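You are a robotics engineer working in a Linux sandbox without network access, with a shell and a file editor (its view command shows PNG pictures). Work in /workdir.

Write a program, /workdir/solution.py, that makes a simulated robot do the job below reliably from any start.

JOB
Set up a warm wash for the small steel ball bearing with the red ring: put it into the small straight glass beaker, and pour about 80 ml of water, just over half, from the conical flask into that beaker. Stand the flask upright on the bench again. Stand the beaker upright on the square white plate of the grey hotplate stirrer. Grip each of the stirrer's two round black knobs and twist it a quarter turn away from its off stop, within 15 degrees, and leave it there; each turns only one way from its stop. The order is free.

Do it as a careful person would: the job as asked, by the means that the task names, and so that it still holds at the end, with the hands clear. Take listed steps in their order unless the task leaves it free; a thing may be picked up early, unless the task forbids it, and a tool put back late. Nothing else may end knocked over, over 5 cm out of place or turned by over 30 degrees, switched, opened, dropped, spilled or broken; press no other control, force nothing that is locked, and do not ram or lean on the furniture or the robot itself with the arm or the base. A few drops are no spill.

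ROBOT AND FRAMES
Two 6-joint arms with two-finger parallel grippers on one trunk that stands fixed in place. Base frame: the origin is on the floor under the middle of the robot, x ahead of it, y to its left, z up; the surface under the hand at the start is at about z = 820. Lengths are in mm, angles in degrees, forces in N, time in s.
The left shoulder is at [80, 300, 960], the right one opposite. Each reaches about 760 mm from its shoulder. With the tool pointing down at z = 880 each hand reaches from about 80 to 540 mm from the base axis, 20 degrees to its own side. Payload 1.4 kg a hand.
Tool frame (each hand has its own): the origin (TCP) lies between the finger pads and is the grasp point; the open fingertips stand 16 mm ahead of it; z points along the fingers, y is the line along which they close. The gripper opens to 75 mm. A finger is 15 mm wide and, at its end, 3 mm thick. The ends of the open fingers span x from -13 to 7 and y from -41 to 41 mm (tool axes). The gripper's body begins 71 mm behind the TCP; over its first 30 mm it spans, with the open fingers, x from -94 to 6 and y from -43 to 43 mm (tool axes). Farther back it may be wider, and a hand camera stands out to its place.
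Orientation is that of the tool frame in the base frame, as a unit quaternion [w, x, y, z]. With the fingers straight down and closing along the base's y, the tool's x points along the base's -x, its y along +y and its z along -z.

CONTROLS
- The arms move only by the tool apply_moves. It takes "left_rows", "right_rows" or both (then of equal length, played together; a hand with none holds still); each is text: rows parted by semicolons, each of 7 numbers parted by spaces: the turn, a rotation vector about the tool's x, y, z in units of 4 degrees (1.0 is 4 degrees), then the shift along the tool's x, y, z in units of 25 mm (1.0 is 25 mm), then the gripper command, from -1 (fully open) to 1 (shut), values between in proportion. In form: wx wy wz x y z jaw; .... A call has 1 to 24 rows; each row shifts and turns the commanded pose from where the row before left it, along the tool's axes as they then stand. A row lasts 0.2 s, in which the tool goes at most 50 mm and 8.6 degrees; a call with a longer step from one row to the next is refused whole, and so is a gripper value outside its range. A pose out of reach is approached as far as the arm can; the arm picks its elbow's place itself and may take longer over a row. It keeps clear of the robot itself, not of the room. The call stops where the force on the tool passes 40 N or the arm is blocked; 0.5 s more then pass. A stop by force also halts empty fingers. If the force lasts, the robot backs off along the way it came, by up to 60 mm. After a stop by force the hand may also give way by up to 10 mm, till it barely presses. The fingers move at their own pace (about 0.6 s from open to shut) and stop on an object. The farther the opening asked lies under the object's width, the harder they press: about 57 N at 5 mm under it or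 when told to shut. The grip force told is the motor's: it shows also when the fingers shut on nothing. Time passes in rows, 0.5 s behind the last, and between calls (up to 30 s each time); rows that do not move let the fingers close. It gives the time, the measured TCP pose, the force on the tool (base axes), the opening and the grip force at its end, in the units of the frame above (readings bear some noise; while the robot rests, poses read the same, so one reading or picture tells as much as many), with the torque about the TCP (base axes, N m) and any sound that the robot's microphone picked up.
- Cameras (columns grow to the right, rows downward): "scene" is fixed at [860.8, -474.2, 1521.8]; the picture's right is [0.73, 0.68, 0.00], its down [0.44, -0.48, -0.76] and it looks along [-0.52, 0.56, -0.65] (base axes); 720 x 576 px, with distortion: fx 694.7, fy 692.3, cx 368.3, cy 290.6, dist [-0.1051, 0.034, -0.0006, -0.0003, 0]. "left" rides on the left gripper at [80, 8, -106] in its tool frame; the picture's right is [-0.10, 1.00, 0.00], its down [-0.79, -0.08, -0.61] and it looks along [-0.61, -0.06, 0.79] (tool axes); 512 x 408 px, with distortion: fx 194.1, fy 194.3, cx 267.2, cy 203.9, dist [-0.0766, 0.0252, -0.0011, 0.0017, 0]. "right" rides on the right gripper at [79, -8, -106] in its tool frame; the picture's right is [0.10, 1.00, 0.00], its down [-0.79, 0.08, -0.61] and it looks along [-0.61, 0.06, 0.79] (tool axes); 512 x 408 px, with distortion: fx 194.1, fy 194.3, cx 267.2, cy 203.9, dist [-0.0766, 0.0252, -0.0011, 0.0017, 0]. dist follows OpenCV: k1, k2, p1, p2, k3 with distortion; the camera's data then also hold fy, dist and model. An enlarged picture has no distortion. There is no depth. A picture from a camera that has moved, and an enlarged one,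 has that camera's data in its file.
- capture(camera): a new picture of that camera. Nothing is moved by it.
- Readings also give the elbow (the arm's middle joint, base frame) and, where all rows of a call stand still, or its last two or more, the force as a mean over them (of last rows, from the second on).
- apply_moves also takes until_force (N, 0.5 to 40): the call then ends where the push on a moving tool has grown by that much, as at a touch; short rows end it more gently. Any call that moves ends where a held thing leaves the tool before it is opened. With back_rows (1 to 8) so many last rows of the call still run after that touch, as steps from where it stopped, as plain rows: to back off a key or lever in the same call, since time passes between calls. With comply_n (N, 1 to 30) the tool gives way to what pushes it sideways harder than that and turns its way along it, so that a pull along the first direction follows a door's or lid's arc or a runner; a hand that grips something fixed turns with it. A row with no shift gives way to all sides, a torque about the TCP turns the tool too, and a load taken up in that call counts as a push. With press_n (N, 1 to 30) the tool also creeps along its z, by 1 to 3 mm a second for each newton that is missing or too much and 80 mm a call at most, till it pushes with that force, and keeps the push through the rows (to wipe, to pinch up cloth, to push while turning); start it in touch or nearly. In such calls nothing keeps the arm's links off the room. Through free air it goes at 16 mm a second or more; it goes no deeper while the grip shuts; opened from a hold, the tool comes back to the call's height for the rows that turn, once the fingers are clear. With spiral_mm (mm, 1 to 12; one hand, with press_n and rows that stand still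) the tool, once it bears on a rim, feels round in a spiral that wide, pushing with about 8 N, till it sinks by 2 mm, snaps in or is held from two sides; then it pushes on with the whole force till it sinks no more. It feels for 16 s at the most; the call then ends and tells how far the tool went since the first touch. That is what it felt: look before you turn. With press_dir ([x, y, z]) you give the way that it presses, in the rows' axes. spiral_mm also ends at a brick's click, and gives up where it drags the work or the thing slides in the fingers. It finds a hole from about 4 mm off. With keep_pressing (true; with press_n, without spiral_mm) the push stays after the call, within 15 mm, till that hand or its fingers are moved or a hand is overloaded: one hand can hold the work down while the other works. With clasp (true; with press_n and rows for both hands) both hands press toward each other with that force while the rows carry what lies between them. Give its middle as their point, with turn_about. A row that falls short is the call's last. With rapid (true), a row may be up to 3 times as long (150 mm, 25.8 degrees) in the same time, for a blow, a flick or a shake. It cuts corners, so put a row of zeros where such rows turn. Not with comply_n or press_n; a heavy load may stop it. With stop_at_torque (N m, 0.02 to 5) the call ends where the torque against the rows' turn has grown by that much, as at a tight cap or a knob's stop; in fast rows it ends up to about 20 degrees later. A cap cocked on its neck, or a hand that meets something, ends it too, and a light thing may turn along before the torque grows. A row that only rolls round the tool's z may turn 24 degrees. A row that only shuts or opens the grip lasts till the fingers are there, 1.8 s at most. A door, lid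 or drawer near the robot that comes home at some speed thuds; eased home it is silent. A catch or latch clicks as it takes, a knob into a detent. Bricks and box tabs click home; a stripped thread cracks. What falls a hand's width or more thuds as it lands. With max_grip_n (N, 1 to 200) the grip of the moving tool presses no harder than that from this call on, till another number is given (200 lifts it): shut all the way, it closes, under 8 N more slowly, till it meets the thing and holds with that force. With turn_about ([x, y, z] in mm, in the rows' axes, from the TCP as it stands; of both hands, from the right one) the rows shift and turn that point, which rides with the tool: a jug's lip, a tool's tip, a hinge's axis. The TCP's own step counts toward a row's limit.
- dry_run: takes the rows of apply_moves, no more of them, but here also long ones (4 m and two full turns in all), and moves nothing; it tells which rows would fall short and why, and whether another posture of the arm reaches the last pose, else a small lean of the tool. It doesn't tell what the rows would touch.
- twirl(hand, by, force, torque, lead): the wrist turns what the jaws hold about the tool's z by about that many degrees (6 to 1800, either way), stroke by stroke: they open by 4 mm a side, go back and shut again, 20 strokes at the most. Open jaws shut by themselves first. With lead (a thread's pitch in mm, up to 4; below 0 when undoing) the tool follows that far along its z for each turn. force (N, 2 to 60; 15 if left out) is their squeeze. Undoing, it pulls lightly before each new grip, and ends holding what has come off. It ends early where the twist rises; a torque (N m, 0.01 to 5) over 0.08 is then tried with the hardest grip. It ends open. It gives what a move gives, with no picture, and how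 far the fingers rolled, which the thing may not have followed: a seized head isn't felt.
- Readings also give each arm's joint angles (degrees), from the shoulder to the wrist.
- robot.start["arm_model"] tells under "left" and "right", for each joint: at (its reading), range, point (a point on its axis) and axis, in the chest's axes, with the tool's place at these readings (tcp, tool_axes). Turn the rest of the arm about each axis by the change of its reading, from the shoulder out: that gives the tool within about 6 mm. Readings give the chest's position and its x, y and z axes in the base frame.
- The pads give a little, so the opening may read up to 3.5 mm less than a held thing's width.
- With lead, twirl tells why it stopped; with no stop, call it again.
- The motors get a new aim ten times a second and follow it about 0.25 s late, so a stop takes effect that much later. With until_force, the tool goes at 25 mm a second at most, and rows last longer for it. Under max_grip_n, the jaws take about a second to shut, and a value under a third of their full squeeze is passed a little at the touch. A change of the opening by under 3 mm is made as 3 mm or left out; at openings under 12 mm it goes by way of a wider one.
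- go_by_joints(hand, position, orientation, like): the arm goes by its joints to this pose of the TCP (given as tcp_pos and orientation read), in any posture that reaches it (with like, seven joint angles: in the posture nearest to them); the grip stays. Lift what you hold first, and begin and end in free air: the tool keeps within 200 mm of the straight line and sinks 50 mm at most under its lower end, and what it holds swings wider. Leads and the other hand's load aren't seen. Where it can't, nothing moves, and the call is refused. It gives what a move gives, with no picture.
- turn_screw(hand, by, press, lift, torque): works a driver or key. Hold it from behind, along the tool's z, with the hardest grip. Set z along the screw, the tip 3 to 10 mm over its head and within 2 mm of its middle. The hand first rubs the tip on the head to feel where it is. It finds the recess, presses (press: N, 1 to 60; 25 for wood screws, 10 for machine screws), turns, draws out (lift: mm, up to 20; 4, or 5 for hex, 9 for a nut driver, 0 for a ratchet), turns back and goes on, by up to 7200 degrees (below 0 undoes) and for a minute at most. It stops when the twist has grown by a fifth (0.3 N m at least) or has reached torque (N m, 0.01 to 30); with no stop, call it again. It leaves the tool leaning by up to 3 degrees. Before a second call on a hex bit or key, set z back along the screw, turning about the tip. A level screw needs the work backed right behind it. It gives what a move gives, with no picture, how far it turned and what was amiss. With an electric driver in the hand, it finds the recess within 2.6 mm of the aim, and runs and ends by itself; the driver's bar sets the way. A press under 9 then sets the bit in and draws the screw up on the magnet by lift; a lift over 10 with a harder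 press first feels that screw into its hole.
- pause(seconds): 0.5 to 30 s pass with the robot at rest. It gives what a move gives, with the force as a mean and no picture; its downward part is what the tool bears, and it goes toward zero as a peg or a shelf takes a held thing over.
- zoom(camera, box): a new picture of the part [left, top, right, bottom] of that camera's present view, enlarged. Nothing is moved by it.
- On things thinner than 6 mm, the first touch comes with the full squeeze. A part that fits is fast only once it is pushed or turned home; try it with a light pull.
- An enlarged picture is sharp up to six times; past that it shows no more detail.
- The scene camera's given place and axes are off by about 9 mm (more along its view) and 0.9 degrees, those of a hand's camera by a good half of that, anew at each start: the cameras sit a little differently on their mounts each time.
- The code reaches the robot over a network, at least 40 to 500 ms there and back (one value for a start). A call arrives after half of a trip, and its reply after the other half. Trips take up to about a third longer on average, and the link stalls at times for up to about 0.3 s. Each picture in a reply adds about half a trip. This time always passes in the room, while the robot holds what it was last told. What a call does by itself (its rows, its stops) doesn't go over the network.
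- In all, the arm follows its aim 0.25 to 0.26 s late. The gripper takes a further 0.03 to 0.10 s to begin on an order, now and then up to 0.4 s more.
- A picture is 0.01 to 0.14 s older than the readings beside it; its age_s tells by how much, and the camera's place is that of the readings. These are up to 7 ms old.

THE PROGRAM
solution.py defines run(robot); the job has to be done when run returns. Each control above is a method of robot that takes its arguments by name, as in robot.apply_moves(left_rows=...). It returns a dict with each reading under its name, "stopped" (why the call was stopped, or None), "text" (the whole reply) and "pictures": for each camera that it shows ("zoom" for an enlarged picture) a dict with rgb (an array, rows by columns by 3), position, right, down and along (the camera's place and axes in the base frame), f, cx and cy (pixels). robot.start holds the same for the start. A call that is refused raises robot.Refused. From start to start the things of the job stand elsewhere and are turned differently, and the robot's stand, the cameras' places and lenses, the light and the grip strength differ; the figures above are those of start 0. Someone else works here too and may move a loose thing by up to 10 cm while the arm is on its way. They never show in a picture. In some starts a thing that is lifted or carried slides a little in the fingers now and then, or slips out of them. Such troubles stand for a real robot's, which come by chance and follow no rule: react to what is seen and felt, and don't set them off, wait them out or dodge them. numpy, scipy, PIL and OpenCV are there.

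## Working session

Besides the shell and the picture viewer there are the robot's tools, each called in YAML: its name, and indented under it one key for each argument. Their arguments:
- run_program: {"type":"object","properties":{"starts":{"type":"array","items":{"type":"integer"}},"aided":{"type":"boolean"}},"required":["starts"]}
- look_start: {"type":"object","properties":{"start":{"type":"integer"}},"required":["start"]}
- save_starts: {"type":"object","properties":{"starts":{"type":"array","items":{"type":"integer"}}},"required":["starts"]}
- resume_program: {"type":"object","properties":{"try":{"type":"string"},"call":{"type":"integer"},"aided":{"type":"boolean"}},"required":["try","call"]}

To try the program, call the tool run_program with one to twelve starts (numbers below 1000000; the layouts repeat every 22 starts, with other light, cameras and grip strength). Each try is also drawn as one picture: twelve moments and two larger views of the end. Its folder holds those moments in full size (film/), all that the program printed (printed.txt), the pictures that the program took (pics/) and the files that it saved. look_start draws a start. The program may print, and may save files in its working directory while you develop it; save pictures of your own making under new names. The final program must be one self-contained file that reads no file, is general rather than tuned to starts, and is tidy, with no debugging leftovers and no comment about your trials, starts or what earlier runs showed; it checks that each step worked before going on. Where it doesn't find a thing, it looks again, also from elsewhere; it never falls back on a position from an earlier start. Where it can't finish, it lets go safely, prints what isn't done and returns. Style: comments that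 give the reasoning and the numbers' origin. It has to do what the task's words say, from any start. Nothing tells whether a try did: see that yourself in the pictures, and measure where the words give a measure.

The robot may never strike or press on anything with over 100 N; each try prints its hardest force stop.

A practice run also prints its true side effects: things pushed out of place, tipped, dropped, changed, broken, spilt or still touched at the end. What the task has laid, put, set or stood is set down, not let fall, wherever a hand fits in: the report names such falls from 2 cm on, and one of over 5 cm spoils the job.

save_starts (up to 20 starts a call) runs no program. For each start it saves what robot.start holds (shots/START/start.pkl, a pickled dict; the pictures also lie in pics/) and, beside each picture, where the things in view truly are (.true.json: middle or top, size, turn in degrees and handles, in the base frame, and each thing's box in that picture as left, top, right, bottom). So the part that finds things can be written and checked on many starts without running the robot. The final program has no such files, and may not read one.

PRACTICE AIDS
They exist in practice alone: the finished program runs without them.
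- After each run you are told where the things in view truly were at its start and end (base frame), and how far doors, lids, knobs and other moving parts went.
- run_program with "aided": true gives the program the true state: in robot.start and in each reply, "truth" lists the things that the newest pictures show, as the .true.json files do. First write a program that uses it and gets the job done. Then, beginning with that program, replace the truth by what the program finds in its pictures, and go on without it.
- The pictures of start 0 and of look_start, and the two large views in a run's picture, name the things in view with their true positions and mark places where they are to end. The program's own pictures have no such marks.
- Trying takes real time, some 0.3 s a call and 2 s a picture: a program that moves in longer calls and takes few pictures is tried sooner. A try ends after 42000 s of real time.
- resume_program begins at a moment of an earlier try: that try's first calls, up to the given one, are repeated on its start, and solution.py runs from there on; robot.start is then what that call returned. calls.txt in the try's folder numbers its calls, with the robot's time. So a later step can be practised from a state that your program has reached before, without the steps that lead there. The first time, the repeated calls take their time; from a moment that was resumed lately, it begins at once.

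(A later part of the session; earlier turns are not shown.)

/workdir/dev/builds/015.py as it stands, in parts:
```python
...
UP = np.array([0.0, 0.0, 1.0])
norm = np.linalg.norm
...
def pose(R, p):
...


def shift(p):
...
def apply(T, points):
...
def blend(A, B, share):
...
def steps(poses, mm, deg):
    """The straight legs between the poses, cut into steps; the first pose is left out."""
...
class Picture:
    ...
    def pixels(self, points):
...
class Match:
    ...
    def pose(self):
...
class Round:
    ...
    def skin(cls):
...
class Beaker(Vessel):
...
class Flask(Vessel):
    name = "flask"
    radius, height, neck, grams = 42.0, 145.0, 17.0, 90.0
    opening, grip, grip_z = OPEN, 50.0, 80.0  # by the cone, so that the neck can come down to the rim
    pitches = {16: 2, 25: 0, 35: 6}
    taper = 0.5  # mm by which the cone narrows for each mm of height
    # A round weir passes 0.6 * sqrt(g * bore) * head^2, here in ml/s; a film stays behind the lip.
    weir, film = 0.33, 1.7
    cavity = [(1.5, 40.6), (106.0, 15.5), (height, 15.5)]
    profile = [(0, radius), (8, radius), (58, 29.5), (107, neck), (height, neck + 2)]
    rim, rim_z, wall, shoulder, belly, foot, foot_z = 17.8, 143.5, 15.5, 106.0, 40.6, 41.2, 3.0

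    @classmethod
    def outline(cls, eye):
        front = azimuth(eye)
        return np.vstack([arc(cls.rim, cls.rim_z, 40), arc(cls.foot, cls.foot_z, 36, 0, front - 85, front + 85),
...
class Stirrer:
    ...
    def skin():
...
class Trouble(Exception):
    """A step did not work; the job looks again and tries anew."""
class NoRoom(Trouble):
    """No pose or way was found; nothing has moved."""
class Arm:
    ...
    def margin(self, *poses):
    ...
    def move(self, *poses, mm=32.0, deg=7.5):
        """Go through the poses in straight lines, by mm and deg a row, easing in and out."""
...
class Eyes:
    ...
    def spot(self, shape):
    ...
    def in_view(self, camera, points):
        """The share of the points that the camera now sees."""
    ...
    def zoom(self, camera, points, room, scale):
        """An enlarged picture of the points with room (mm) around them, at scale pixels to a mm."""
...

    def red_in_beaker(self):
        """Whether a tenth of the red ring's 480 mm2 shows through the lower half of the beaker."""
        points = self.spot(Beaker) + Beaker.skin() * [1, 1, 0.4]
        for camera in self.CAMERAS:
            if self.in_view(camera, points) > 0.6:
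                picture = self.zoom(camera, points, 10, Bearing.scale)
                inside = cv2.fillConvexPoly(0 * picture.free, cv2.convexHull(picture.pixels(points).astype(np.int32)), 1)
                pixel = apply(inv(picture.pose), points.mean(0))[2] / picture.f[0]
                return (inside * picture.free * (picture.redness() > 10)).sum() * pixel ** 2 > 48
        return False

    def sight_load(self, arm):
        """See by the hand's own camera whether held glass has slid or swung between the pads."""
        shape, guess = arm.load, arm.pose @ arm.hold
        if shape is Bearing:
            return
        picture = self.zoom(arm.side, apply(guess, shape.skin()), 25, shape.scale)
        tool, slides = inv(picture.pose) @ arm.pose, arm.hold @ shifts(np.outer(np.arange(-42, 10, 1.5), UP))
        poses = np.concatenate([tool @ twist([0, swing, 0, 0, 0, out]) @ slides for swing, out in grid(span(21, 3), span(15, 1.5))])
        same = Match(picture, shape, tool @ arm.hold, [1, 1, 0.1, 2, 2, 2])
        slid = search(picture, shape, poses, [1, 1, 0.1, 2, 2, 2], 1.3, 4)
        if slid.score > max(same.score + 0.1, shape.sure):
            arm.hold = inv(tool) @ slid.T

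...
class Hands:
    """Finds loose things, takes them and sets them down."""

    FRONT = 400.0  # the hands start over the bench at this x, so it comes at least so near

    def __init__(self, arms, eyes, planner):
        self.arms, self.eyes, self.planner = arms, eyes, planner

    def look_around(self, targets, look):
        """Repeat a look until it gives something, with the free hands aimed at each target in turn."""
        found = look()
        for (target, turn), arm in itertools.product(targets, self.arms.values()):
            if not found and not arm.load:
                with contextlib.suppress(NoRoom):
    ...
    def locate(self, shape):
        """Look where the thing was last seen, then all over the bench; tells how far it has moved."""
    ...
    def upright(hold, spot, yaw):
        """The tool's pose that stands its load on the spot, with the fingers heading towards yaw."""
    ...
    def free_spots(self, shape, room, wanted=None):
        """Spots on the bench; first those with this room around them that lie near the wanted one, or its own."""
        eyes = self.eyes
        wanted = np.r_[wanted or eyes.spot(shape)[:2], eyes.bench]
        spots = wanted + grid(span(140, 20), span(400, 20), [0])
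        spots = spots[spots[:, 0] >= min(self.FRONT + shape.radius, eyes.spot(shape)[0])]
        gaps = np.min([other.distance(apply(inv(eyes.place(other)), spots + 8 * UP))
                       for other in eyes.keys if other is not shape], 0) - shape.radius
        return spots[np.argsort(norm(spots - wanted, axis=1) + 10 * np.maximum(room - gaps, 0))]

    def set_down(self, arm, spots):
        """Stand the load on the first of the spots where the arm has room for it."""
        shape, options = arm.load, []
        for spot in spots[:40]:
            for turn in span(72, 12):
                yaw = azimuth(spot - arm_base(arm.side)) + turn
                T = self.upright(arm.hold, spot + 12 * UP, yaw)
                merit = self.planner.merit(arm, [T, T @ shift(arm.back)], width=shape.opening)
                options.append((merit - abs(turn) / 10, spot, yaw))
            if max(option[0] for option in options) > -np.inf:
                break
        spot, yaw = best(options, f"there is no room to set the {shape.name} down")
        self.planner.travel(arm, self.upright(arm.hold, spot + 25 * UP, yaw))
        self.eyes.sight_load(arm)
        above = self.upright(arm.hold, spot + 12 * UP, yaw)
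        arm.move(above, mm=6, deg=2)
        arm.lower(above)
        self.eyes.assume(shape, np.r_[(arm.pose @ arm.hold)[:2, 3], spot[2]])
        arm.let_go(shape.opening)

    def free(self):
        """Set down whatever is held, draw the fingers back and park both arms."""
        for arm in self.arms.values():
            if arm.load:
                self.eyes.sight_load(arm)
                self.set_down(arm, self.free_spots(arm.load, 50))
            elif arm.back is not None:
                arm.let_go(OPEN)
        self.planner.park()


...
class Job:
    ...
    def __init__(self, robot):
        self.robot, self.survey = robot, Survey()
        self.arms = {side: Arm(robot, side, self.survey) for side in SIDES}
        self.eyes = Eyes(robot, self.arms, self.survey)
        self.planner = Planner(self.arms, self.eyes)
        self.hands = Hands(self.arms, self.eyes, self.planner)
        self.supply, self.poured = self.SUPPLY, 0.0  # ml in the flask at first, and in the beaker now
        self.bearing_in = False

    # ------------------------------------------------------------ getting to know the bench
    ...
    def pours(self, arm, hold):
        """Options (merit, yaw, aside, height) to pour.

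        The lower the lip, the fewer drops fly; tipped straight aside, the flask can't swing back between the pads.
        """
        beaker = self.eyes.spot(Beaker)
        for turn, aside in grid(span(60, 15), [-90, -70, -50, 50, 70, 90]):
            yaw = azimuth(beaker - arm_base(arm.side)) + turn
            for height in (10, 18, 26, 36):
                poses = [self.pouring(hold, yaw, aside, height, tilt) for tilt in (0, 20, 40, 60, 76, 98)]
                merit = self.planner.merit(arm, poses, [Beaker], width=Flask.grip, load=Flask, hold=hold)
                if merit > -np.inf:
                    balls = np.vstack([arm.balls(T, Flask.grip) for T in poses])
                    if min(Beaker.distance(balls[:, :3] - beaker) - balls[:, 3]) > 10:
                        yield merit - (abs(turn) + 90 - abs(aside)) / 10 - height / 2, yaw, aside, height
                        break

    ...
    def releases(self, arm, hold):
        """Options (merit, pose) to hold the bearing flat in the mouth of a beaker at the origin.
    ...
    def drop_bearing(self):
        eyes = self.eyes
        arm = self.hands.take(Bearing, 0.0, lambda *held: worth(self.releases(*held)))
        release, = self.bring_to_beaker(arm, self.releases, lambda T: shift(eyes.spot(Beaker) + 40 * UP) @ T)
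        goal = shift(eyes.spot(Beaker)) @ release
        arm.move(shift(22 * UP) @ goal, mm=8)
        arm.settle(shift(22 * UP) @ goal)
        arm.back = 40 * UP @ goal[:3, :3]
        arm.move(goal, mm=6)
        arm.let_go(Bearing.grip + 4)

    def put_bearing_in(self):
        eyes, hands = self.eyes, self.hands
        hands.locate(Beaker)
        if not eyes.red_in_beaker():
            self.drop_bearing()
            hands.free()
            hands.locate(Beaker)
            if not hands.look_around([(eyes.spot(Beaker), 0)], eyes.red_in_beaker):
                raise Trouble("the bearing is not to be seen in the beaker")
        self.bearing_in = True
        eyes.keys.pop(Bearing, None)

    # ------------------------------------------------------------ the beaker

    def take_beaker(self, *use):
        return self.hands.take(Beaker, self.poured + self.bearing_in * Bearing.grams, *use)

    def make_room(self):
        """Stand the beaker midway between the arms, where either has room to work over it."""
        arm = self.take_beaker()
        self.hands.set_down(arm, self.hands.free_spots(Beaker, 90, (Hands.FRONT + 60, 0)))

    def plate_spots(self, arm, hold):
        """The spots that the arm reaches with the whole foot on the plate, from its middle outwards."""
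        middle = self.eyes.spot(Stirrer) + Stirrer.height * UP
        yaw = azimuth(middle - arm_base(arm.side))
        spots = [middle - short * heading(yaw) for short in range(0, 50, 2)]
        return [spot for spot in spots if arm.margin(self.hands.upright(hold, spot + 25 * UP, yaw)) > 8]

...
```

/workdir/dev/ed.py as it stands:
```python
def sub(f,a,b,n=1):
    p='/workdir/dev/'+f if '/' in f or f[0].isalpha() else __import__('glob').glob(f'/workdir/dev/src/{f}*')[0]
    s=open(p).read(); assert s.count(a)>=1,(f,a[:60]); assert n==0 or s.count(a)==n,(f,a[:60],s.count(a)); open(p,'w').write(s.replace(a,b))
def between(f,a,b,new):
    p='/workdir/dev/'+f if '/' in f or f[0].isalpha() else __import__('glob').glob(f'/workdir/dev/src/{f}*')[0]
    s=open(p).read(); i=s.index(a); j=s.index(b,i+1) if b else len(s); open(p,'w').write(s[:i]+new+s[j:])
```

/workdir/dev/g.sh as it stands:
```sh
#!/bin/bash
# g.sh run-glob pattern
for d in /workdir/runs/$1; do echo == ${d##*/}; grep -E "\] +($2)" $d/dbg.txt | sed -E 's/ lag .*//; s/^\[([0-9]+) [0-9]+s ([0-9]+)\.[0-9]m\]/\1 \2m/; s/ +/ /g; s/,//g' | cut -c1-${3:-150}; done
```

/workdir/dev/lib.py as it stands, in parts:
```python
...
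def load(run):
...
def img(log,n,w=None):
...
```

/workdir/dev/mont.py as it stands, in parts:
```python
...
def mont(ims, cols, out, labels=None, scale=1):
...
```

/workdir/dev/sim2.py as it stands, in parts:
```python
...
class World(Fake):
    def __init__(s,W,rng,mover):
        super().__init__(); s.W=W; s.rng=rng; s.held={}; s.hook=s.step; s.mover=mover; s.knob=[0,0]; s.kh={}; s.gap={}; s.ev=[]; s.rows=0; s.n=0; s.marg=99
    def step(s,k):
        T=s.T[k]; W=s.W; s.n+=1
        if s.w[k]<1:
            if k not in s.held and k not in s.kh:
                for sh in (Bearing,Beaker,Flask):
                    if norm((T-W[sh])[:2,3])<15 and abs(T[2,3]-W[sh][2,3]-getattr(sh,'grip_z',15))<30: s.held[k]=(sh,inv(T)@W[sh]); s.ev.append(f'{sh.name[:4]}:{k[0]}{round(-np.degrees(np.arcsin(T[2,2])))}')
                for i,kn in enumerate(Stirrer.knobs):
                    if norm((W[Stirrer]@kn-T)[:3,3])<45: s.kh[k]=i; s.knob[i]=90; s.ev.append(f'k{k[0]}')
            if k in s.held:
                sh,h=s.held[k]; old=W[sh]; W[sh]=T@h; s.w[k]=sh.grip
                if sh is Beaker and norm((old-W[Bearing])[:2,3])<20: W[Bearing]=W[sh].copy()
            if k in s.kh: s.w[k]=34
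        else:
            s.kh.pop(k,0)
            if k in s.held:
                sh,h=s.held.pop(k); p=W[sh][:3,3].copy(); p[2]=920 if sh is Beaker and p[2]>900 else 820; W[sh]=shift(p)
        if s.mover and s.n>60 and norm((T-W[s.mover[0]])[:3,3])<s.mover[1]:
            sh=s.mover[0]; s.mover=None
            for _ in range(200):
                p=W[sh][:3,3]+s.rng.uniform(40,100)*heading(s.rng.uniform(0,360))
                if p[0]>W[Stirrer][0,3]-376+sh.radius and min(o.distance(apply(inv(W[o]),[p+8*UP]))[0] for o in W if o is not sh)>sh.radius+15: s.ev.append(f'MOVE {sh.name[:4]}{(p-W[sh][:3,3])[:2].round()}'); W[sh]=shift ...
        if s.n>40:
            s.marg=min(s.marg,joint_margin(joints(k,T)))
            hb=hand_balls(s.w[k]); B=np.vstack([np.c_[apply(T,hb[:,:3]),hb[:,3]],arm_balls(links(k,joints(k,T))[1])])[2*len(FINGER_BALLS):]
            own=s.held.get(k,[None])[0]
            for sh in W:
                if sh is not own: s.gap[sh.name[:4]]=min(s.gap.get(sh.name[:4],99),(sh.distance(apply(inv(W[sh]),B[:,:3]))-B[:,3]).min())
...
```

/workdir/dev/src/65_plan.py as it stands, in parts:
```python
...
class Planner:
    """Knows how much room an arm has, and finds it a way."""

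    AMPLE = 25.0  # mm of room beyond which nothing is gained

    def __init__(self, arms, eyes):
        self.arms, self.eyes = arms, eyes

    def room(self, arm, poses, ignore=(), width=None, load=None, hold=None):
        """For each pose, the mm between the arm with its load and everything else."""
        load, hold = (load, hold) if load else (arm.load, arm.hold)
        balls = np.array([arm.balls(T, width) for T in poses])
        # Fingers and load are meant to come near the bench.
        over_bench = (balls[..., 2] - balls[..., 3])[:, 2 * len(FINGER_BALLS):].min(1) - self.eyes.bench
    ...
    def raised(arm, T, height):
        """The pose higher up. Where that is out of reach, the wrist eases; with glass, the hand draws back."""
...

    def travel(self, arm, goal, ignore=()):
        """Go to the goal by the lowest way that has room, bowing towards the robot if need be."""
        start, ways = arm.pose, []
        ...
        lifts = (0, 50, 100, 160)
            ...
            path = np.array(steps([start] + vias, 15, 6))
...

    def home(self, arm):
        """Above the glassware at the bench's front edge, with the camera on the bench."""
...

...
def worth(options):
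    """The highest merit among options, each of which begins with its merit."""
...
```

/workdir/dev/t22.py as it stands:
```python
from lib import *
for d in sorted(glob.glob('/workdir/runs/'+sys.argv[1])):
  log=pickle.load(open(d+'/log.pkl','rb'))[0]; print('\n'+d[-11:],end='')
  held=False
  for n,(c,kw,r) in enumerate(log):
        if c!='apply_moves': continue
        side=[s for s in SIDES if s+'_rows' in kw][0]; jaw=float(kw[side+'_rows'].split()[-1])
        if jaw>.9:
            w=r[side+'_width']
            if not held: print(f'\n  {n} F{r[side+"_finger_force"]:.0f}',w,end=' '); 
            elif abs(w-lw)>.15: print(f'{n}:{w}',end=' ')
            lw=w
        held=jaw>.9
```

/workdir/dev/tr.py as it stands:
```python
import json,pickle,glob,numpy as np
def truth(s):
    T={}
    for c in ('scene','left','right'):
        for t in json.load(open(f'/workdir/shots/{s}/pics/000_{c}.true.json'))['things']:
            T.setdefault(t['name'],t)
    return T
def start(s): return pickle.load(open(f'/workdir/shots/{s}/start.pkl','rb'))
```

```bash
cd /workdir/dev && python3 - <<'E'
from ed import *
between('60','    def red_in_beaker(','    def sight_load(','''    def red_in_beaker(self):
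        """Whether red shows through the lower half of the beaker, from more than one side.

        Water pales the ring, but it still stands out by 15 to 50 levels of colour; bare glass stays under 9.
        """
        points, reds = self.spot(Beaker) + Beaker.skin() * [1, 1, 0.4], []
        for camera in self.CAMERAS:
            if self.in_view(camera, points) > 0.6:
                picture = self.zoom(camera, points, 10, Beaker.scale)
                inside = cv2.fillConvexPoly(0 * picture.free, cv2.convexHull(picture.pixels(points).astype(np.int32)), 1)
                colours = cv2.GaussianBlur(picture.rgb.astype(np.float32), (0, 0), 1)[inside > 0]
                r, g, b = (colours - np.median(colours, 0)).T
                reds.append(np.percentile(r - g - 0.4 * np.maximum(g - b, 0), 98))
        return np.median(reds or [0]) > 11

''')
between('80','    def put_bearing_in(','    # ------------------------------------------------------------ the beaker','''    def bearing_is_in(self):
        self.hands.locate(Beaker)
        self.bearing_in = self.hands.look_around([(self.eyes.spot(Beaker), 0)], self.eyes.red_in_beaker)
        return self.bearing_in

    def put_bearing_in(self):
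        if not (self.bearing_taken and self.bearing_is_in()):
            self.drop_bearing()
            self.hands.free()
            if not self.bearing_is_in():
                raise Trouble("the bearing is not to be seen in the beaker")
        self.eyes.keys.pop(Bearing)

''')
sub('80','        self.bearing_in = False\n','        self.bearing_taken = self.bearing_in = False\n')
sub('80','''worth(self.releases(*held)))
''','''worth(self.releases(*held)))
        self.bearing_taken = True
''')
E
./g.sh '015_*' 'line|lower|AIM|load flask CH|load beaker CH|STOPPED|stroke|cpu' 110 | sed 's/< tNone>//g; s/^[0-9]* [0-9]*m //' | tr '\n' ';' | sed 's/==/\n/g'; echo; python3 t22.py '015_*' | grep -v -E '^  [0-9]+ F[0-9]+ 3[0-9]\.[0-9] ([0-9]+:3[0-9.]+ )?$' | tr '\n' ' ' | sed 's/ \/*01/\n01/g'
```

```text
 015_start46;line flask [(153 0.49) (141 0.12)];STOPPED stopped in row 6 (right hand): the held thing left the tool; the commanded pose is now the measu;lower 1 0.6  ;line flask [(153 0.51) (141 0.14)];stroke 80.0 76.0 94.0;lower 2 8.6  ;line beaker [(87 0.53) (99 0.14)];line flask [(61 0.38) (17 0.13)];STOPPED stopped in row 12 (right hand): the held thing left the tool; the commanded pose is now the me;lower 2 8.7  ;cpu 61 miss [3.1 6.2 9.2];
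 015_start48;line flask [(153 0.52) (165 0.02)];stroke 80.0 76.0 94.0;lower 2 8.6  ;line beaker [(81 0.49) (93 0.12)];line flask [(65 0.37) (77 0.23)];lower 2 4.0  ;cpu 44 miss [2.3 4.1 6. ];
 015_start50;line flask [(151 0.42) (169 0.07)];stroke 80.0 76.0 94.25;lower 2 13.4  ;line beaker [(76 0.52) (49 0.09)];line flask [(68 0.47) (80 0.11)];lower 2 7.0  ;cpu 47 miss [2.4 4.4 5.7];
 015_start52;line flask [(152 0.53) (192 0.03)];stroke 80.0 76.0 94.25;lower 2 11.1  ;line beaker [(74 0.36) (86 0.23)];line flask [(72 0.41) (84 0.18)];lower 2 8.2  ;cpu 44 miss [2.2 5. 6.9];
 015_start53;line flask [(153 0.48) (109 0.09)];stroke 80.0 76.0 94.0;lower 2 10.7  ;line beaker [(83 0.42) (71 0.08)];line flask [(68 0.39) (17 0.08)];lower 2 3.5  ;cpu 44 miss [2.3 4.5 8.1];
 015_start54;line flask [(154 0.52) (112 0.14)];stroke 80.0 76.0 93.75;lower 2 11.8  ;line beaker [(80 0.46) (68 0.04)];line flask [(73 0.55) (17 0.24)];lower 2 5.0  ;cpu 45 miss [2. 3.8 6.3];
 015_start55;line flask [(154 0.43) (192 0.0)];stroke 80.0 76.0 93.75;lower 2 12.3  ;line beaker [(75 0.58) (87 0.11)];line flask [(74 0.44) (21 0.09)];lower 1 0.2  ;lower 2 4.1  ;cpu 104 miss [ 2.3 4.7 22.4];
 015_start56;line flask [(152 0.56) (193 0.11)];STOPPED stopped in row 14 (right hand): the held thing left the tool; the commanded pose is now the meas;line flask [(152 0.6) (112 0.12)];stroke 80.0 76.0 94.25;lower 2 8.7  ;line beaker [(73 0.48) (61 0.1)];line flask [(73 0.44) (24 0.1)];lower 2 4.8  ;lower 2 3.1  ;cpu 213 miss [ 3.3 6.7 10.4];
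 015_start57;line flask [(152 0.53) (194 0.07)];stroke 80.0 76.0 94.25;lower 2 10.7  ;line beaker [(82 0.52) (70 0.12)];line flask [(66 0.57) (17 0.1)];lower 2 8.6  ;cpu 45 miss [2.1 4.6 6.7];
 015_start59;line flask [(151 0.47) (108 0.06)];stroke 80.0 76.0 94.25;lower 2 12.5  ;line beaker [(85 0.51) (73 0.06)];line flask [(63 0.43) (17 0.09)];lower 2 6.6  ;cpu 46 miss [2.5 5.3 9.6];
 015_start62;line flask [(151 0.57) (196 0.08)];STOPPED stopped in row 9 (right hand): the held thing left the tool; the commanded pose is now the measu;lower 1 0.3  ;line flask [(151 0.56) (163 0.07)];stroke 80.0 76.0 94.25;lower 2 8.6  ;line beaker [(83 0.5) (71 0.12)];line flask [(66 0.5) (78 0.15)];lower 2 3.0  ;cpu 58 miss [3. 6.5 9.5];
 015_start63;line flask [(151 0.65) (199 0.08)];stroke 80.0 76.0 94.25;lower 2 7.9  ;line beaker [(89 0.4) (77 0.15)];line flask [(63 0.47) (94 0.09)];lower 2 13.7  ;cpu 46 miss [2.4 4.5 8.8];

015_start46   57 F58 49.6 58:35.1    92 F58 48.8 95:47.7 96:45.9 103:44.8    144 F58 41.1    179 F58 71.4 181:0.0    208 F58 69.9 
015_start48   57 F55 50.0 61:48.3 71:46.6    109 F55 40.5    146 F55 68.3 148:67.7 
015_start50   57 F59 50.0 71:47.6 72:42.3    149 F58 70.0 
015_start52   56 F54 49.9 70:48.6    107 F55 41.0    142 F54 71.0 
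015_start53   57 F55 49.3 61:47.6    109 F55 40.9    148 F55 73.1 150:72.8 
015_start54   57 F50 51.5 61:49.3 70:49.0    110 F50 40.9    142 F50 68.3 
015_start55   58 F56 48.7 73:47.5    561 F56 68.9 562:68.4 565:68.2    592 F56 72.5 
015_start56   57 F54 50.4 60:0.0    93 F55 49.3 105:48.6 106:48.3 107:44.8    638 F55 70.0 643:69.6    1261 F55 69.6 
015_start57   56 F57 49.1 60:46.2 69:46.0    109 F57 40.7    144 F57 69.7 147:69.5 
015_start59   56 F57 51.8 66:51.5    106 F58 40.9    145 F56 69.7 
015_start62   58 F55 49.7 61:35.8    94 F55 49.9 97:46.4 106:45.4 107:41.9    147 F55 40.3    181 F55 70.4 184:70.2 
015_start63   57 F57 50.0 68:49.7    108 F57 40.7    144 F57 69.8  
```

```bash
cd /workdir/dev && python3 tl.py 015_start56 57 62 f; python3 tl.py 015_start46 179 183 k; grep -E 'look (flask|beaker)' ../runs/015_start56/dbg.txt | sed -n '5,12p' | cut -c1-70;  grep -E 'look beaker' ../runs/015_start46/dbg.txt | awk -F'[][ ]' '$2>170 && $2<200' | cut -c1-70; grep -E 'puddles' ../runs/015_*/dbg.txt | sed -E 's/.*start([0-9]+).*\[([0-9]+) .*/\1 \2/' > out/pud.txt; cat > t31.py <<'E'
from lib import *
ims=[];lab=[]
for l in open('out/pud.txt'):
    s,n=l.split(); ims.append(img(load(sys.argv[1]+'_start'+s)[0],int(n),375)); lab.append(s)
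mont(ims,4,'out/a.png',lab)
E
python3 t31.py 015; ./g.sh '015_*' 'brought .*np' 200 | sed -E 's/np.float64//g; s/\.[0-9]+//g; s/< tNone>//g' | tr '\n' ' '
```

```text
57 66.1 r 1 [ 577.7 -216.2  901.7] [  9.  64. -48. -15.   1.   4.] 50.4 54.5 [-3.3, -1.8, 1.6] None None 
58 68.1 r 7 [ 577.  -217.5  925. ] [  8.  68. -43. -16.   1.   4.] 50.4 55.4 [-0.3, 0.2, -6.6] None None 
60 72.9 r 19 [ 480.1 -137.4  990.5] [ 22.  91. -35. -11.  -2.   5.] 0.0 37.5 [0.6, 0.2, -0.7] None None t: 72.9
61 74.1 r 1 [ 480.1 -137.4  990.5] [ 22.  91. -35. -11.  -2.   5.] 74.5 0.1 [0.2, 0.8, 0.3] None None 
62 76.5 r 9 [ 419.2 -156.6  980.8] [ 23. 105. -33. -13.  -3.   5.] 74.5 0.1 [5.1, 0.6, 0.5] None None 
179 239.2 r 1 [367.2 185.  891.6] [ 58.  55. -39. -21.  -1.  -0.] 71.4 57.9 [1.2, 2.1, 0.4] None None 
180 241.3 r 7 [365.7 182.1 910.6] [ 58.  59. -35. -22.  -1.  -0.] 71.4 58.1 [-0.2, -0.9, -6.4] None None 
181 244.9 r 17 [ 459.7   99.3 1002.7] [ 46.  69. -22. -17.  -3.   0.] 0.0 43.9 [0.1, 0.7, -0.2] None None t: 244.9
182 246.6 r 1 [ 459.6   99.4 1002.7] [ 46.  69. -22. -17.  -3.   0.] 74.7 0.2 [1.4, 0.3, -0.1] None None 
183 249.2 r 9 [415.3  56.7 996.4] [ 46.  81. -26. -17.  -3.   0.] 74.7 0.1 [3.7, 3.0, -0.2] None None 
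[42 37s 1.8m]  look flask [ 583.8 -217.7  820.1] err [nan nan nan]
[45 37s 1.9m]  look flask [ 583.3 -217.9  820.1] err [nan nan nan]
[50 57s 2.2m]  look beaker [406.9 155.4 820.2] err [nan nan nan]
[53 57s 2.3m]  look flask [ 582.9 -217.7  819.9] err [nan nan nan]
[55 61s 2.4m]  look flask [ 582.8 -216.1  819.8] err [nan nan nan]
[66 79s 4.3m]  look beaker [406.3 156.2 820.1] err [nan nan nan]
[75 79s 4.6m]  look flask [ 513.9 -171.7  819.9] err [nan nan nan]
[78 79s 4.7m]  look flask [ 513.5 -171.8  820. ] err [nan nan nan]
[172 228s 22.8m]  look beaker [365.5 182.9 820.8] err [nan nan nan]
[174 231s 23.0m]  look beaker [367.9 182.5 821. ] err [nan nan nan]
[193 253s 25.4m]  look beaker [434.2 109.2 820.6] err [nan nan nan]
[196 253s 25.5m]  look beaker [434.2 109.1 820.6] err [nan nan nan]
== 015_start46 99 5m brought right [(57) (-50) 10]   == 015_start48 63 3m brought right [(47) (-70) 26]   == 015_start50 64 3m brought left [(-5) (-50) 18]   == 015_start52 62 3m brought right [(34) (-50) 18]   == 015_start53 63 3m brought right [(32) (-50) 10]   == 015_start54 64 3m brought right [(50) (-50) 10]   == 015_start55 64 2m brought right [(27) (-50) 10]   == 015_start56 100 6m brought right [(52) (-50) 10]   == 015_start57 63 3m brought right [(3) (-50) 10]   == 015_start59 62 3m brought left [(-11) (50) 10]   == 015_start62 101 8m brought right [(40) (-50) 10]   == 015_start63 63 3m brought left [(9) (50) 10]   
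```

View /workdir/dev/out/a.png

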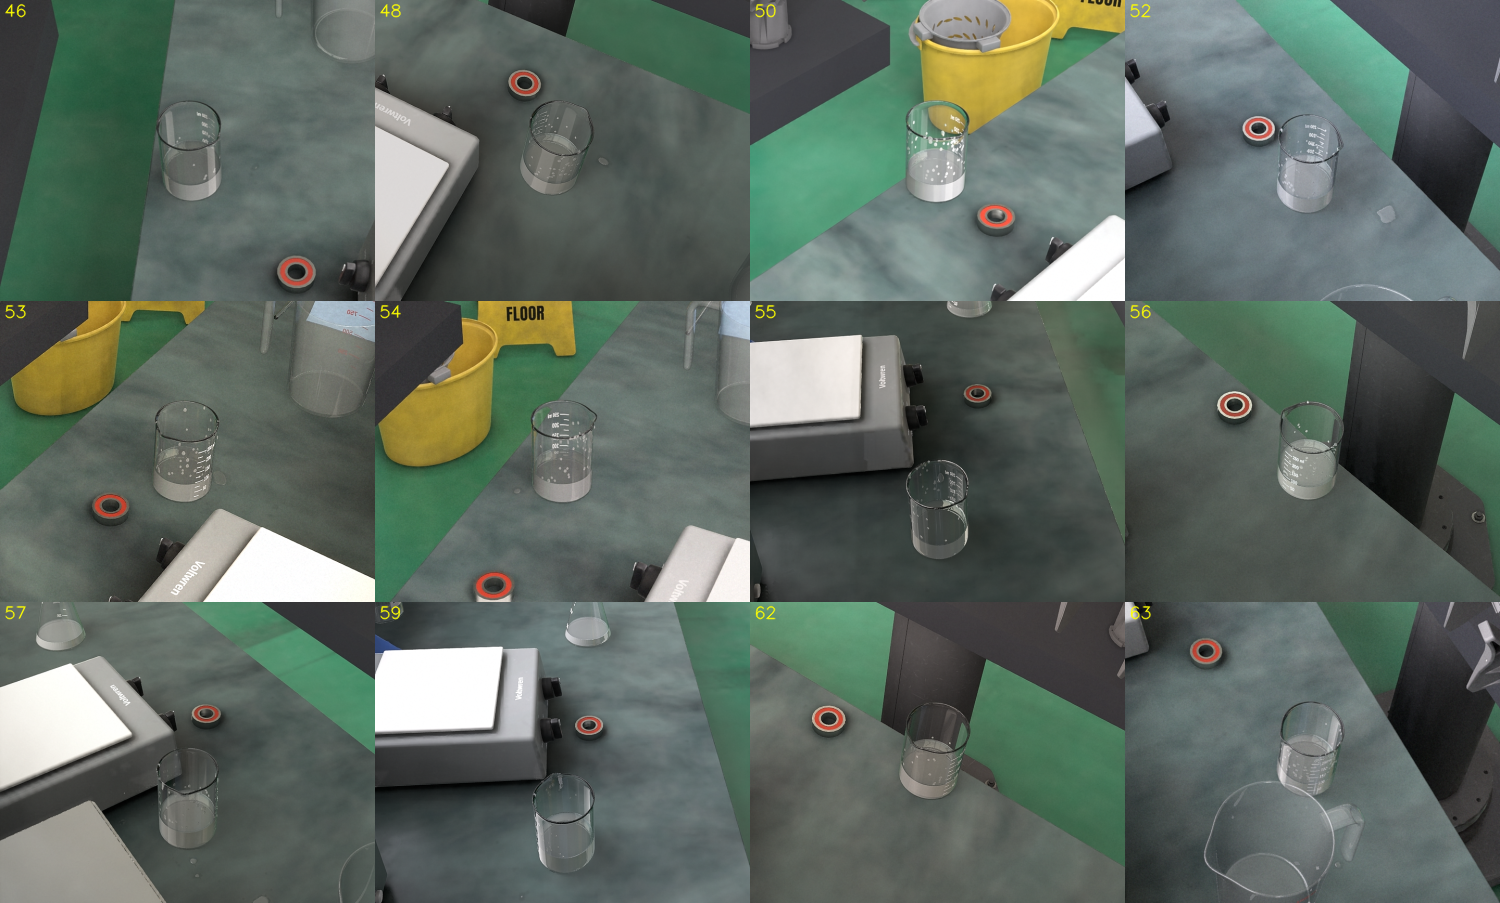

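```bash
cd /workdir/dev && python3 - <<'E'
from ed import *
sub('sim2.py',"                if sh is Beaker and norm((old-W[Bearing])","                if sh is not Bearing: c=apply(W[sh],[0,0,30]); s.car.setdefault(sh.name[0],[]).append((c[2]-850-100*(abs(c-W[Stirrer][:3,3])[:2].max()<70),W[Stirrer][0,3]-376+20-c[0]))\n                if sh is Beaker and norm((old-W[Bearing])")
sub('sim2.py',"s.marg=99","s.marg=99; s.car={}")
sub('sim2.py',"""{' '.join(txt)}\"""","""{' '.join(f'{k}:high{(np.array(v)[:,0]>50).sum()},off{(np.array(v)[:,1]>0).sum()}' for k,v in w.car.items())} {' '.join(txt)}\"""")
E
python3 sim2.py 'range(22)' '[0]' | sed -E 's/ t[0-9]+ cpu[0-9]+//; s/ bear.* k[lr] +/ /' | tr '\n' ';'; echo; echo; python3 - <<'E'
from ed import *
sub('70','''
    FRONT = 400.0  # the hands start over the bench at this x, so it comes at least so near
''','')
sub('70','self.FRONT + shape.radius','Planner.FRONT + shape.radius')
sub('80','Hands.FRONT','Planner.FRONT')
sub('65','''beyond which nothing is gained
''','''beyond which nothing is gained
    FRONT = 400.0  # the hands start over the bench at this x, so it comes at least so near
''')
between('65','    def travel(','    def home(','''    def keep_low(self, arm, goal):
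        """The farthest pose with ample room on the level way towards a higher goal."""
        level = steps([arm.pose, pose(goal, np.r_[goal[:2, 3], arm.pose[2, 3]])], 15, 6)
        clear = [room > self.AMPLE + 5 and arm.margin(T) > 10 for room, T in zip(self.room(arm, level), level)]
        return [arm.pose, *level][np.cumprod(clear).sum()]

    def travel(self, arm, goal):
        """Go to the goal by the lowest way that has room, bowing towards the robot if need be.

        Glass goes slowly, low and over the bench as far as it can: should it slip there, it stays standing.
        """
        glass, ways = arm.load in (Beaker, Flask), []
        start = self.keep_low(arm, goal) if glass and goal[2, 3] > arm.pose[2, 3] + 60 else arm.pose
        ends, least = self.room(arm, [start, goal]), min(3.5, arm.margin(start, goal)) - 0.5
        front = min(self.FRONT + 30, start[0, 3], goal[0, 3]) - 3 if glass else -np.inf
        lifts = (0, 15, 50, 110, 160)
        for rise, fall, bow in sorted(itertools.product(lifts, lifts, (0, 45, 90)), key=lambda way: way @ np.r_[1, 1, 0.5]):
            first, last = self.raised(arm, start, rise), self.raised(arm, goal, fall)
            vias = [start, first, *(shift([-bow, 0, 0]) @ blend(first, last, share) for share in (0.2, 0.8)), last, goal]
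            path = np.array(steps(vias, 15, 6))
            if arm.margin(*path) < least:
                continue
            room = self.room(arm, path)
            wanted = [end + 0.2 * norm((path - T)[:, :3, 3], axis=1) - 3 for end, T in zip(ends, (start, goal))]
            if room.min() > min(5, ends.min() - 2):
                lack = (np.minimum(np.min(wanted, 0), self.AMPLE) - room).max()
                ways.append((max(lack, (front - path[:, 0, 3].min()) / 3), vias))
                if ways[-1][0] <= 0:
                    break
        if not ways:
            raise NoRoom(f"the {arm.side} arm finds no clear way")
        mm, deg = (16, 4) if glass else (32, 7.5)
        arm.move(*min(ways, key=lambda way: way[0])[1], mm=mm, deg=deg)

''')
sub('80','''                        yield merit - (abs(turn) + 90 - abs(aside)) / 10 - height / 2, yaw, aside, height
''','''                        overhang = max(Planner.FRONT - poses[0][0, 3], 0)
                        yield merit - (abs(turn) + 90 - abs(aside) + overhang) / 10 - height / 2, yaw, aside, height
''')
sub('70','''                self.eyes.sight_load(arm)
                self.set_down(''','''                self.set_down(''')
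sub('70','''        shape, options = arm.load, []
''','''        shape, options = arm.load, []
        self.eyes.sight_load(arm)
''')
sub('70','self.upright(arm.hold, spot + 25 * UP, yaw))','self.upright(arm.hold, spot + 30 * UP, yaw))')
sub('80','self.hands.upright(hold, spot + 25 * UP, yaw)','self.hands.upright(hold, spot + 30 * UP, yaw)')
sub('30','weir, film = 0.33, 1.7','weir, film = 0.34, 1.7')
E
python3 sim2.py 'range(22)' '[0]' | sed -E 's/ t[0-9]+ cpu[0-9]+//; s/ bear.* k[lr] +/ /' | tr '\n' ';'
```

```text
0/0 m11 flas:r25 [38,-50,18] f:high41,off0 b:high21,off0 ;1/0 m13 flas:r16 [46,-50,10] f:high36,off92 b:high24,off0 ;2/0 m7 flas:r16 [57,-50,10] f:high36,off110 b:high26,off0 ;3/0 m8 flas:l16 [-16,50,10] f:high66,off0 b:high12,off0 ;4/0 m11 flas:r16 [48,-70,26] f:high51,off0 b:high21,off0 ;5/0 m10 flas:r25 [47,-50,18] f:high42,off116 b:high23,off0 ;6/0 m8 flas:l25 [-6,-50,18] f:high121,off136 b:high23,off9 ;7/0 m12 flas:r16 [85,50,10] f:high69,off0 b:high28,off0 ;8/0 m11 flas:r25 [35,-50,18] f:high41,off139 b:high25,off0 ;9/0 m8 flas:r16 [33,-50,10] f:high36,off34 b:high22,off0 ;10/0 m9 flas:r16 [36,-50,10] f:high67,off119 b:high24,off0 ;11/0 m9 flas:r25 [13,-50,18] f:high41,off20 b:high16,off0 ;12/0 m10 flas:r16 [53,-50,10] f:high56,off116 b:high24,off0 ;13/0 m7 flas:r25 [3,-50,18] f:high111,off0 b:high12,off0 ;14/0 m8 flas:r25 [43,-70,36] f:high97,off54 b:high24,off0 ;15/0 m10 flas:r16 [28,-70,26] f:high120,off0 b:high16,off0 ;16/0 m14 flas:l25 [-8,-50,18] f:high129,off0 b:high27,off0 ;17/0 m7 flas:l16 [-16,-50,10] f:high109,off0 b:high25,off0 ;18/0 m9 flas:r16 [40,-50,10] f:high36,off134 b:high26,off9 ;19/0 m14 flas:l16 [9,50,10] f:high36,off0 b:high29,off0 ;20/0 m13 flas:l25 [-9,-50,18] f:high129,off65 b:high27,off0 ;21/0 m5 flas:r16 [50,-50,10] f:high36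,off121 b:high27,off0 ;

0/0 m11 flas:r25 [-7,-50,18] f:high111,off0 b:high22,off0 ;1/0 m11 flas:r16 [46,-50,10] f:high94,off74 b:high24,off0 ;2/0 m9 flas:r16 [72,50,10] f:high101,off0 b:high22,off0 ;3/0 m8 flas:l16 [-16,50,10] f:high92,off0 b:high13,off0 ;4/0 m11 flas:r16 [48,-70,26] f:high138,off0 b:high23,off0 ;5/0 m10 flas:l16 [-31,-50,10] f:high106,off101 b:high17,off0 ;6/0 m10 flas:l16 [-36,-50,10] f:high124,off105 b:high22,off8 ;7/0 m11 flas:r16 [85,50,10] f:high36,off0 b:high25,off0 ;8/0 m10 flas:r25 [35,-50,18] f:high111,off103 b:high24,off0 ;9/0 m9 flas:l16 [-17,-50,10] f:high118,off0 b:high23,off0 ;10/0 m10 flas:r16 [66,50,10] f:high79,off0 b:high22,off0 ;11/0 m9 flas:r25 [13,-50,18] f:high120,off0 b:high17,off0 ;12/0 m9 flas:r16 [83,50,10] f:high36,off0 b:high21,off0 ;13/0 m14 flas:r25 [3,-50,18] f:high114,off0 b:high13,off0 ;14/0 m6 flas:r25 [43,-70,36] f:high154,off0 b:high23,off0 ;15/0 m10 flas:r16 [28,-70,26] f:high123,off0 b:high15,off0 ;16/0 m14 flas:r16 [86,50,10] f:high109,off0 b:high17,off0 ;17/0 m7 flas:l16 [-16,-50,10] f:high115,off0 b:high22,off0 ;18/0 m9 flas:r16 [85,50,10] f:high36,off0 b:high22,off8 ;19/0 m11 flas:l16 [9,50,10] f:high36,off0 b:high28,off0 ;20/0 m14 flas:l25 [-9,-50,18] f:high123,off65 b:high16,off0 ;21/0 m10 flas:r25 [65,50,18] f:high105,off0 b:high22,off0 ;
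```

```bash
cd /workdir/dev && wc -l src/*.py && cat src/65_plan.py
```

```text
  105 src/10_geom.py
   69 src/15_kin.py
  186 src/20_vision.py
  187 src/30_shapes.py
   87 src/40_survey.py
  142 src/50_arm.py
  238 src/60_eyes.py
  117 src/65_plan.py
  134 src/70_hands.py
  338 src/80_job.py
 1603 total

# ---------------------------------------------------------------- keeping clear

class Planner:
    """Knows how much room an arm has, and finds it a way."""

    AMPLE = 25.0  # mm of room beyond which nothing is gained
    FRONT = 400.0  # the hands start over the bench at this x, so it comes at least so near

    def __init__(self, arms, eyes):
        self.arms, self.eyes = arms, eyes

    def room(self, arm, poses, ignore=(), width=None, load=None, hold=None):
        """For each pose, the mm between the arm with its load and everything else."""
        load, hold = (load, hold) if load else (arm.load, arm.hold)
        balls = np.array([arm.balls(T, width) for T in poses])
        # Fingers and load are meant to come near the bench.
        over_bench = (balls[..., 2] - balls[..., 3])[:, 2 * len(FINGER_BALLS):].min(1) - self.eyes.bench
        if load:
            skins = np.array([apply(T @ hold, load.skin()) for T in poses])
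            balls = np.concatenate([balls, np.pad(skins, [(0, 0), (0, 0), (0, 1)])], 1)
        points = balls[..., :3].reshape(-1, 3)
        other = next(other for other in self.arms.values() if other is not arm).balls()
        gaps = [(cdist(points, other[:, :3]) - other[:, 3]).min(1)]
        gaps += [shape.distance(apply(inv(self.eyes.place(shape)), points))
                 for shape in self.eyes.keys if shape is not load and shape not in ignore]
        return np.minimum((np.min(gaps, 0).reshape(len(poses), -1) - balls[..., 3]).min(1), over_bench + 10)

    def merit(self, arm, poses, ignore=(), **held):
        """Room and joint margin along the poses as one number; below 0 they are not to be used."""
        margin = arm.margin(*poses)
        if margin < 4:
            return -np.inf
        room = self.room(arm, poses, ignore, **held).min()
        return min(room, self.AMPLE) + min(margin, 14) / 2 if room > 3 else -np.inf

    @staticmethod
    def raised(arm, T, height):
        """The pose higher up. Where that is out of reach, the wrist eases; with glass, the hand draws back."""
        outwards = unit((T[:3, 3] - arm_base(arm.side)) * [1, 1, 0])
        for ease in range(0, 45, 5) if height else [0]:
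            if arm.load in (Beaker, Flask):
                higher = shift(height * UP - 2 * ease * outwards) @ T
            else:
                higher = pose(rot(ease * unit(np.cross(T[:3, 2], UP))) @ T[:3, :3], T[:3, 3] + height * UP)
            if arm.margin(higher) > 6:
                break
        return higher

    def keep_low(self, arm, goal):
        """The farthest pose with ample room on the level way towards a higher goal."""
        level = steps([arm.pose, pose(goal, np.r_[goal[:2, 3], arm.pose[2, 3]])], 15, 6)
        clear = [room > self.AMPLE + 5 and arm.margin(T) > 10 for room, T in zip(self.room(arm, level), level)]
        return [arm.pose, *level][np.cumprod(clear).sum()]

    def travel(self, arm, goal):
        """Go to the goal by the lowest way that has room, bowing towards the robot if need be.

        Glass goes slowly, low and over the bench as far as it can: should it slip there, it stays standing.
        """
        glass, ways = arm.load in (Beaker, Flask), []
        start = self.keep_low(arm, goal) if glass and goal[2, 3] > arm.pose[2, 3] + 60 else arm.pose
        ends, least = self.room(arm, [start, goal]), min(3.5, arm.margin(start, goal)) - 0.5
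        front = min(self.FRONT + 30, start[0, 3], goal[0, 3]) - 3 if glass else -np.inf
        lifts = (0, 15, 50, 110, 160)
        for rise, fall, bow in sorted(itertools.product(lifts, lifts, (0, 45, 90)), key=lambda way: way @ np.r_[1, 1, 0.5]):
            first, last = self.raised(arm, start, rise), self.raised(arm, goal, fall)
            vias = [start, first, *(shift([-bow, 0, 0]) @ blend(first, last, share) for share in (0.2, 0.8)), last, goal]
            path = np.array(steps(vias, 15, 6))
            if arm.margin(*path) < least:
                continue
            room = self.room(arm, path)
            wanted = [end + 0.2 * norm((path - T)[:, :3, 3], axis=1) - 3 for end, T in zip(ends, (start, goal))]
            if room.min() > min(5, ends.min() - 2):
                lack = (np.minimum(np.min(wanted, 0), self.AMPLE) - room).max()
                ways.append((max(lack, (front - path[:, 0, 3].min()) / 3), vias))
                if ways[-1][0] <= 0:
                    break
        if not ways:
            raise NoRoom(f"the {arm.side} arm finds no clear way")
        mm, deg = (16, 4) if glass else (32, 7.5)
        arm.move(*min(ways, key=lambda way: way[0])[1], mm=mm, deg=deg)

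    def home(self, arm):
        """Above the glassware at the bench's front edge, with the camera on the bench."""
        return pose(attitude(-15 * SIDES[arm.side], 45), [300, 300 * SIDES[arm.side], self.eyes.bench + 220])

    def park(self):
        for arm in self.arms.values():
            if norm(untwist(inv(arm.pose) @ self.home(arm))) > 20:
                self.travel(arm, self.home(arm))
                arm.check_aim(self.home(arm))

    def viewpoint(self, arm, target, turn, roll):
        """A pose above the glassware from which the hand's camera has the target in its free view."""
        bearing = azimuth(target - arm_base(arm.side))
        for distance, pitch in grid(np.arange(320, 700, 30), [50, 42, 34]):
            R = attitude(bearing + turn, pitch, roll)
            T = pose(R, target - R @ (HAND_CAMERA + distance * unit([-0.2, 0, 1])))
            balls = arm.balls(T)[:len(hand_balls(OPEN))]
            if arm.margin(T) > 6 and min(balls[:, 2] - balls[:, 3]) > self.eyes.bench + Flask.height + 35:
                return T
        return self.home(arm)


def worth(options):
    """The highest merit among options, each of which begins with its merit."""
    return max((option[0] for option in options), default=-np.inf)


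def best(options, trouble):
    """The rest of the option with the highest merit."""
    merit, *rest = max(options, key=lambda option: option[0], default=[-np.inf])
    if merit == -np.inf:
        raise NoRoom(trouble)
    return rest
```

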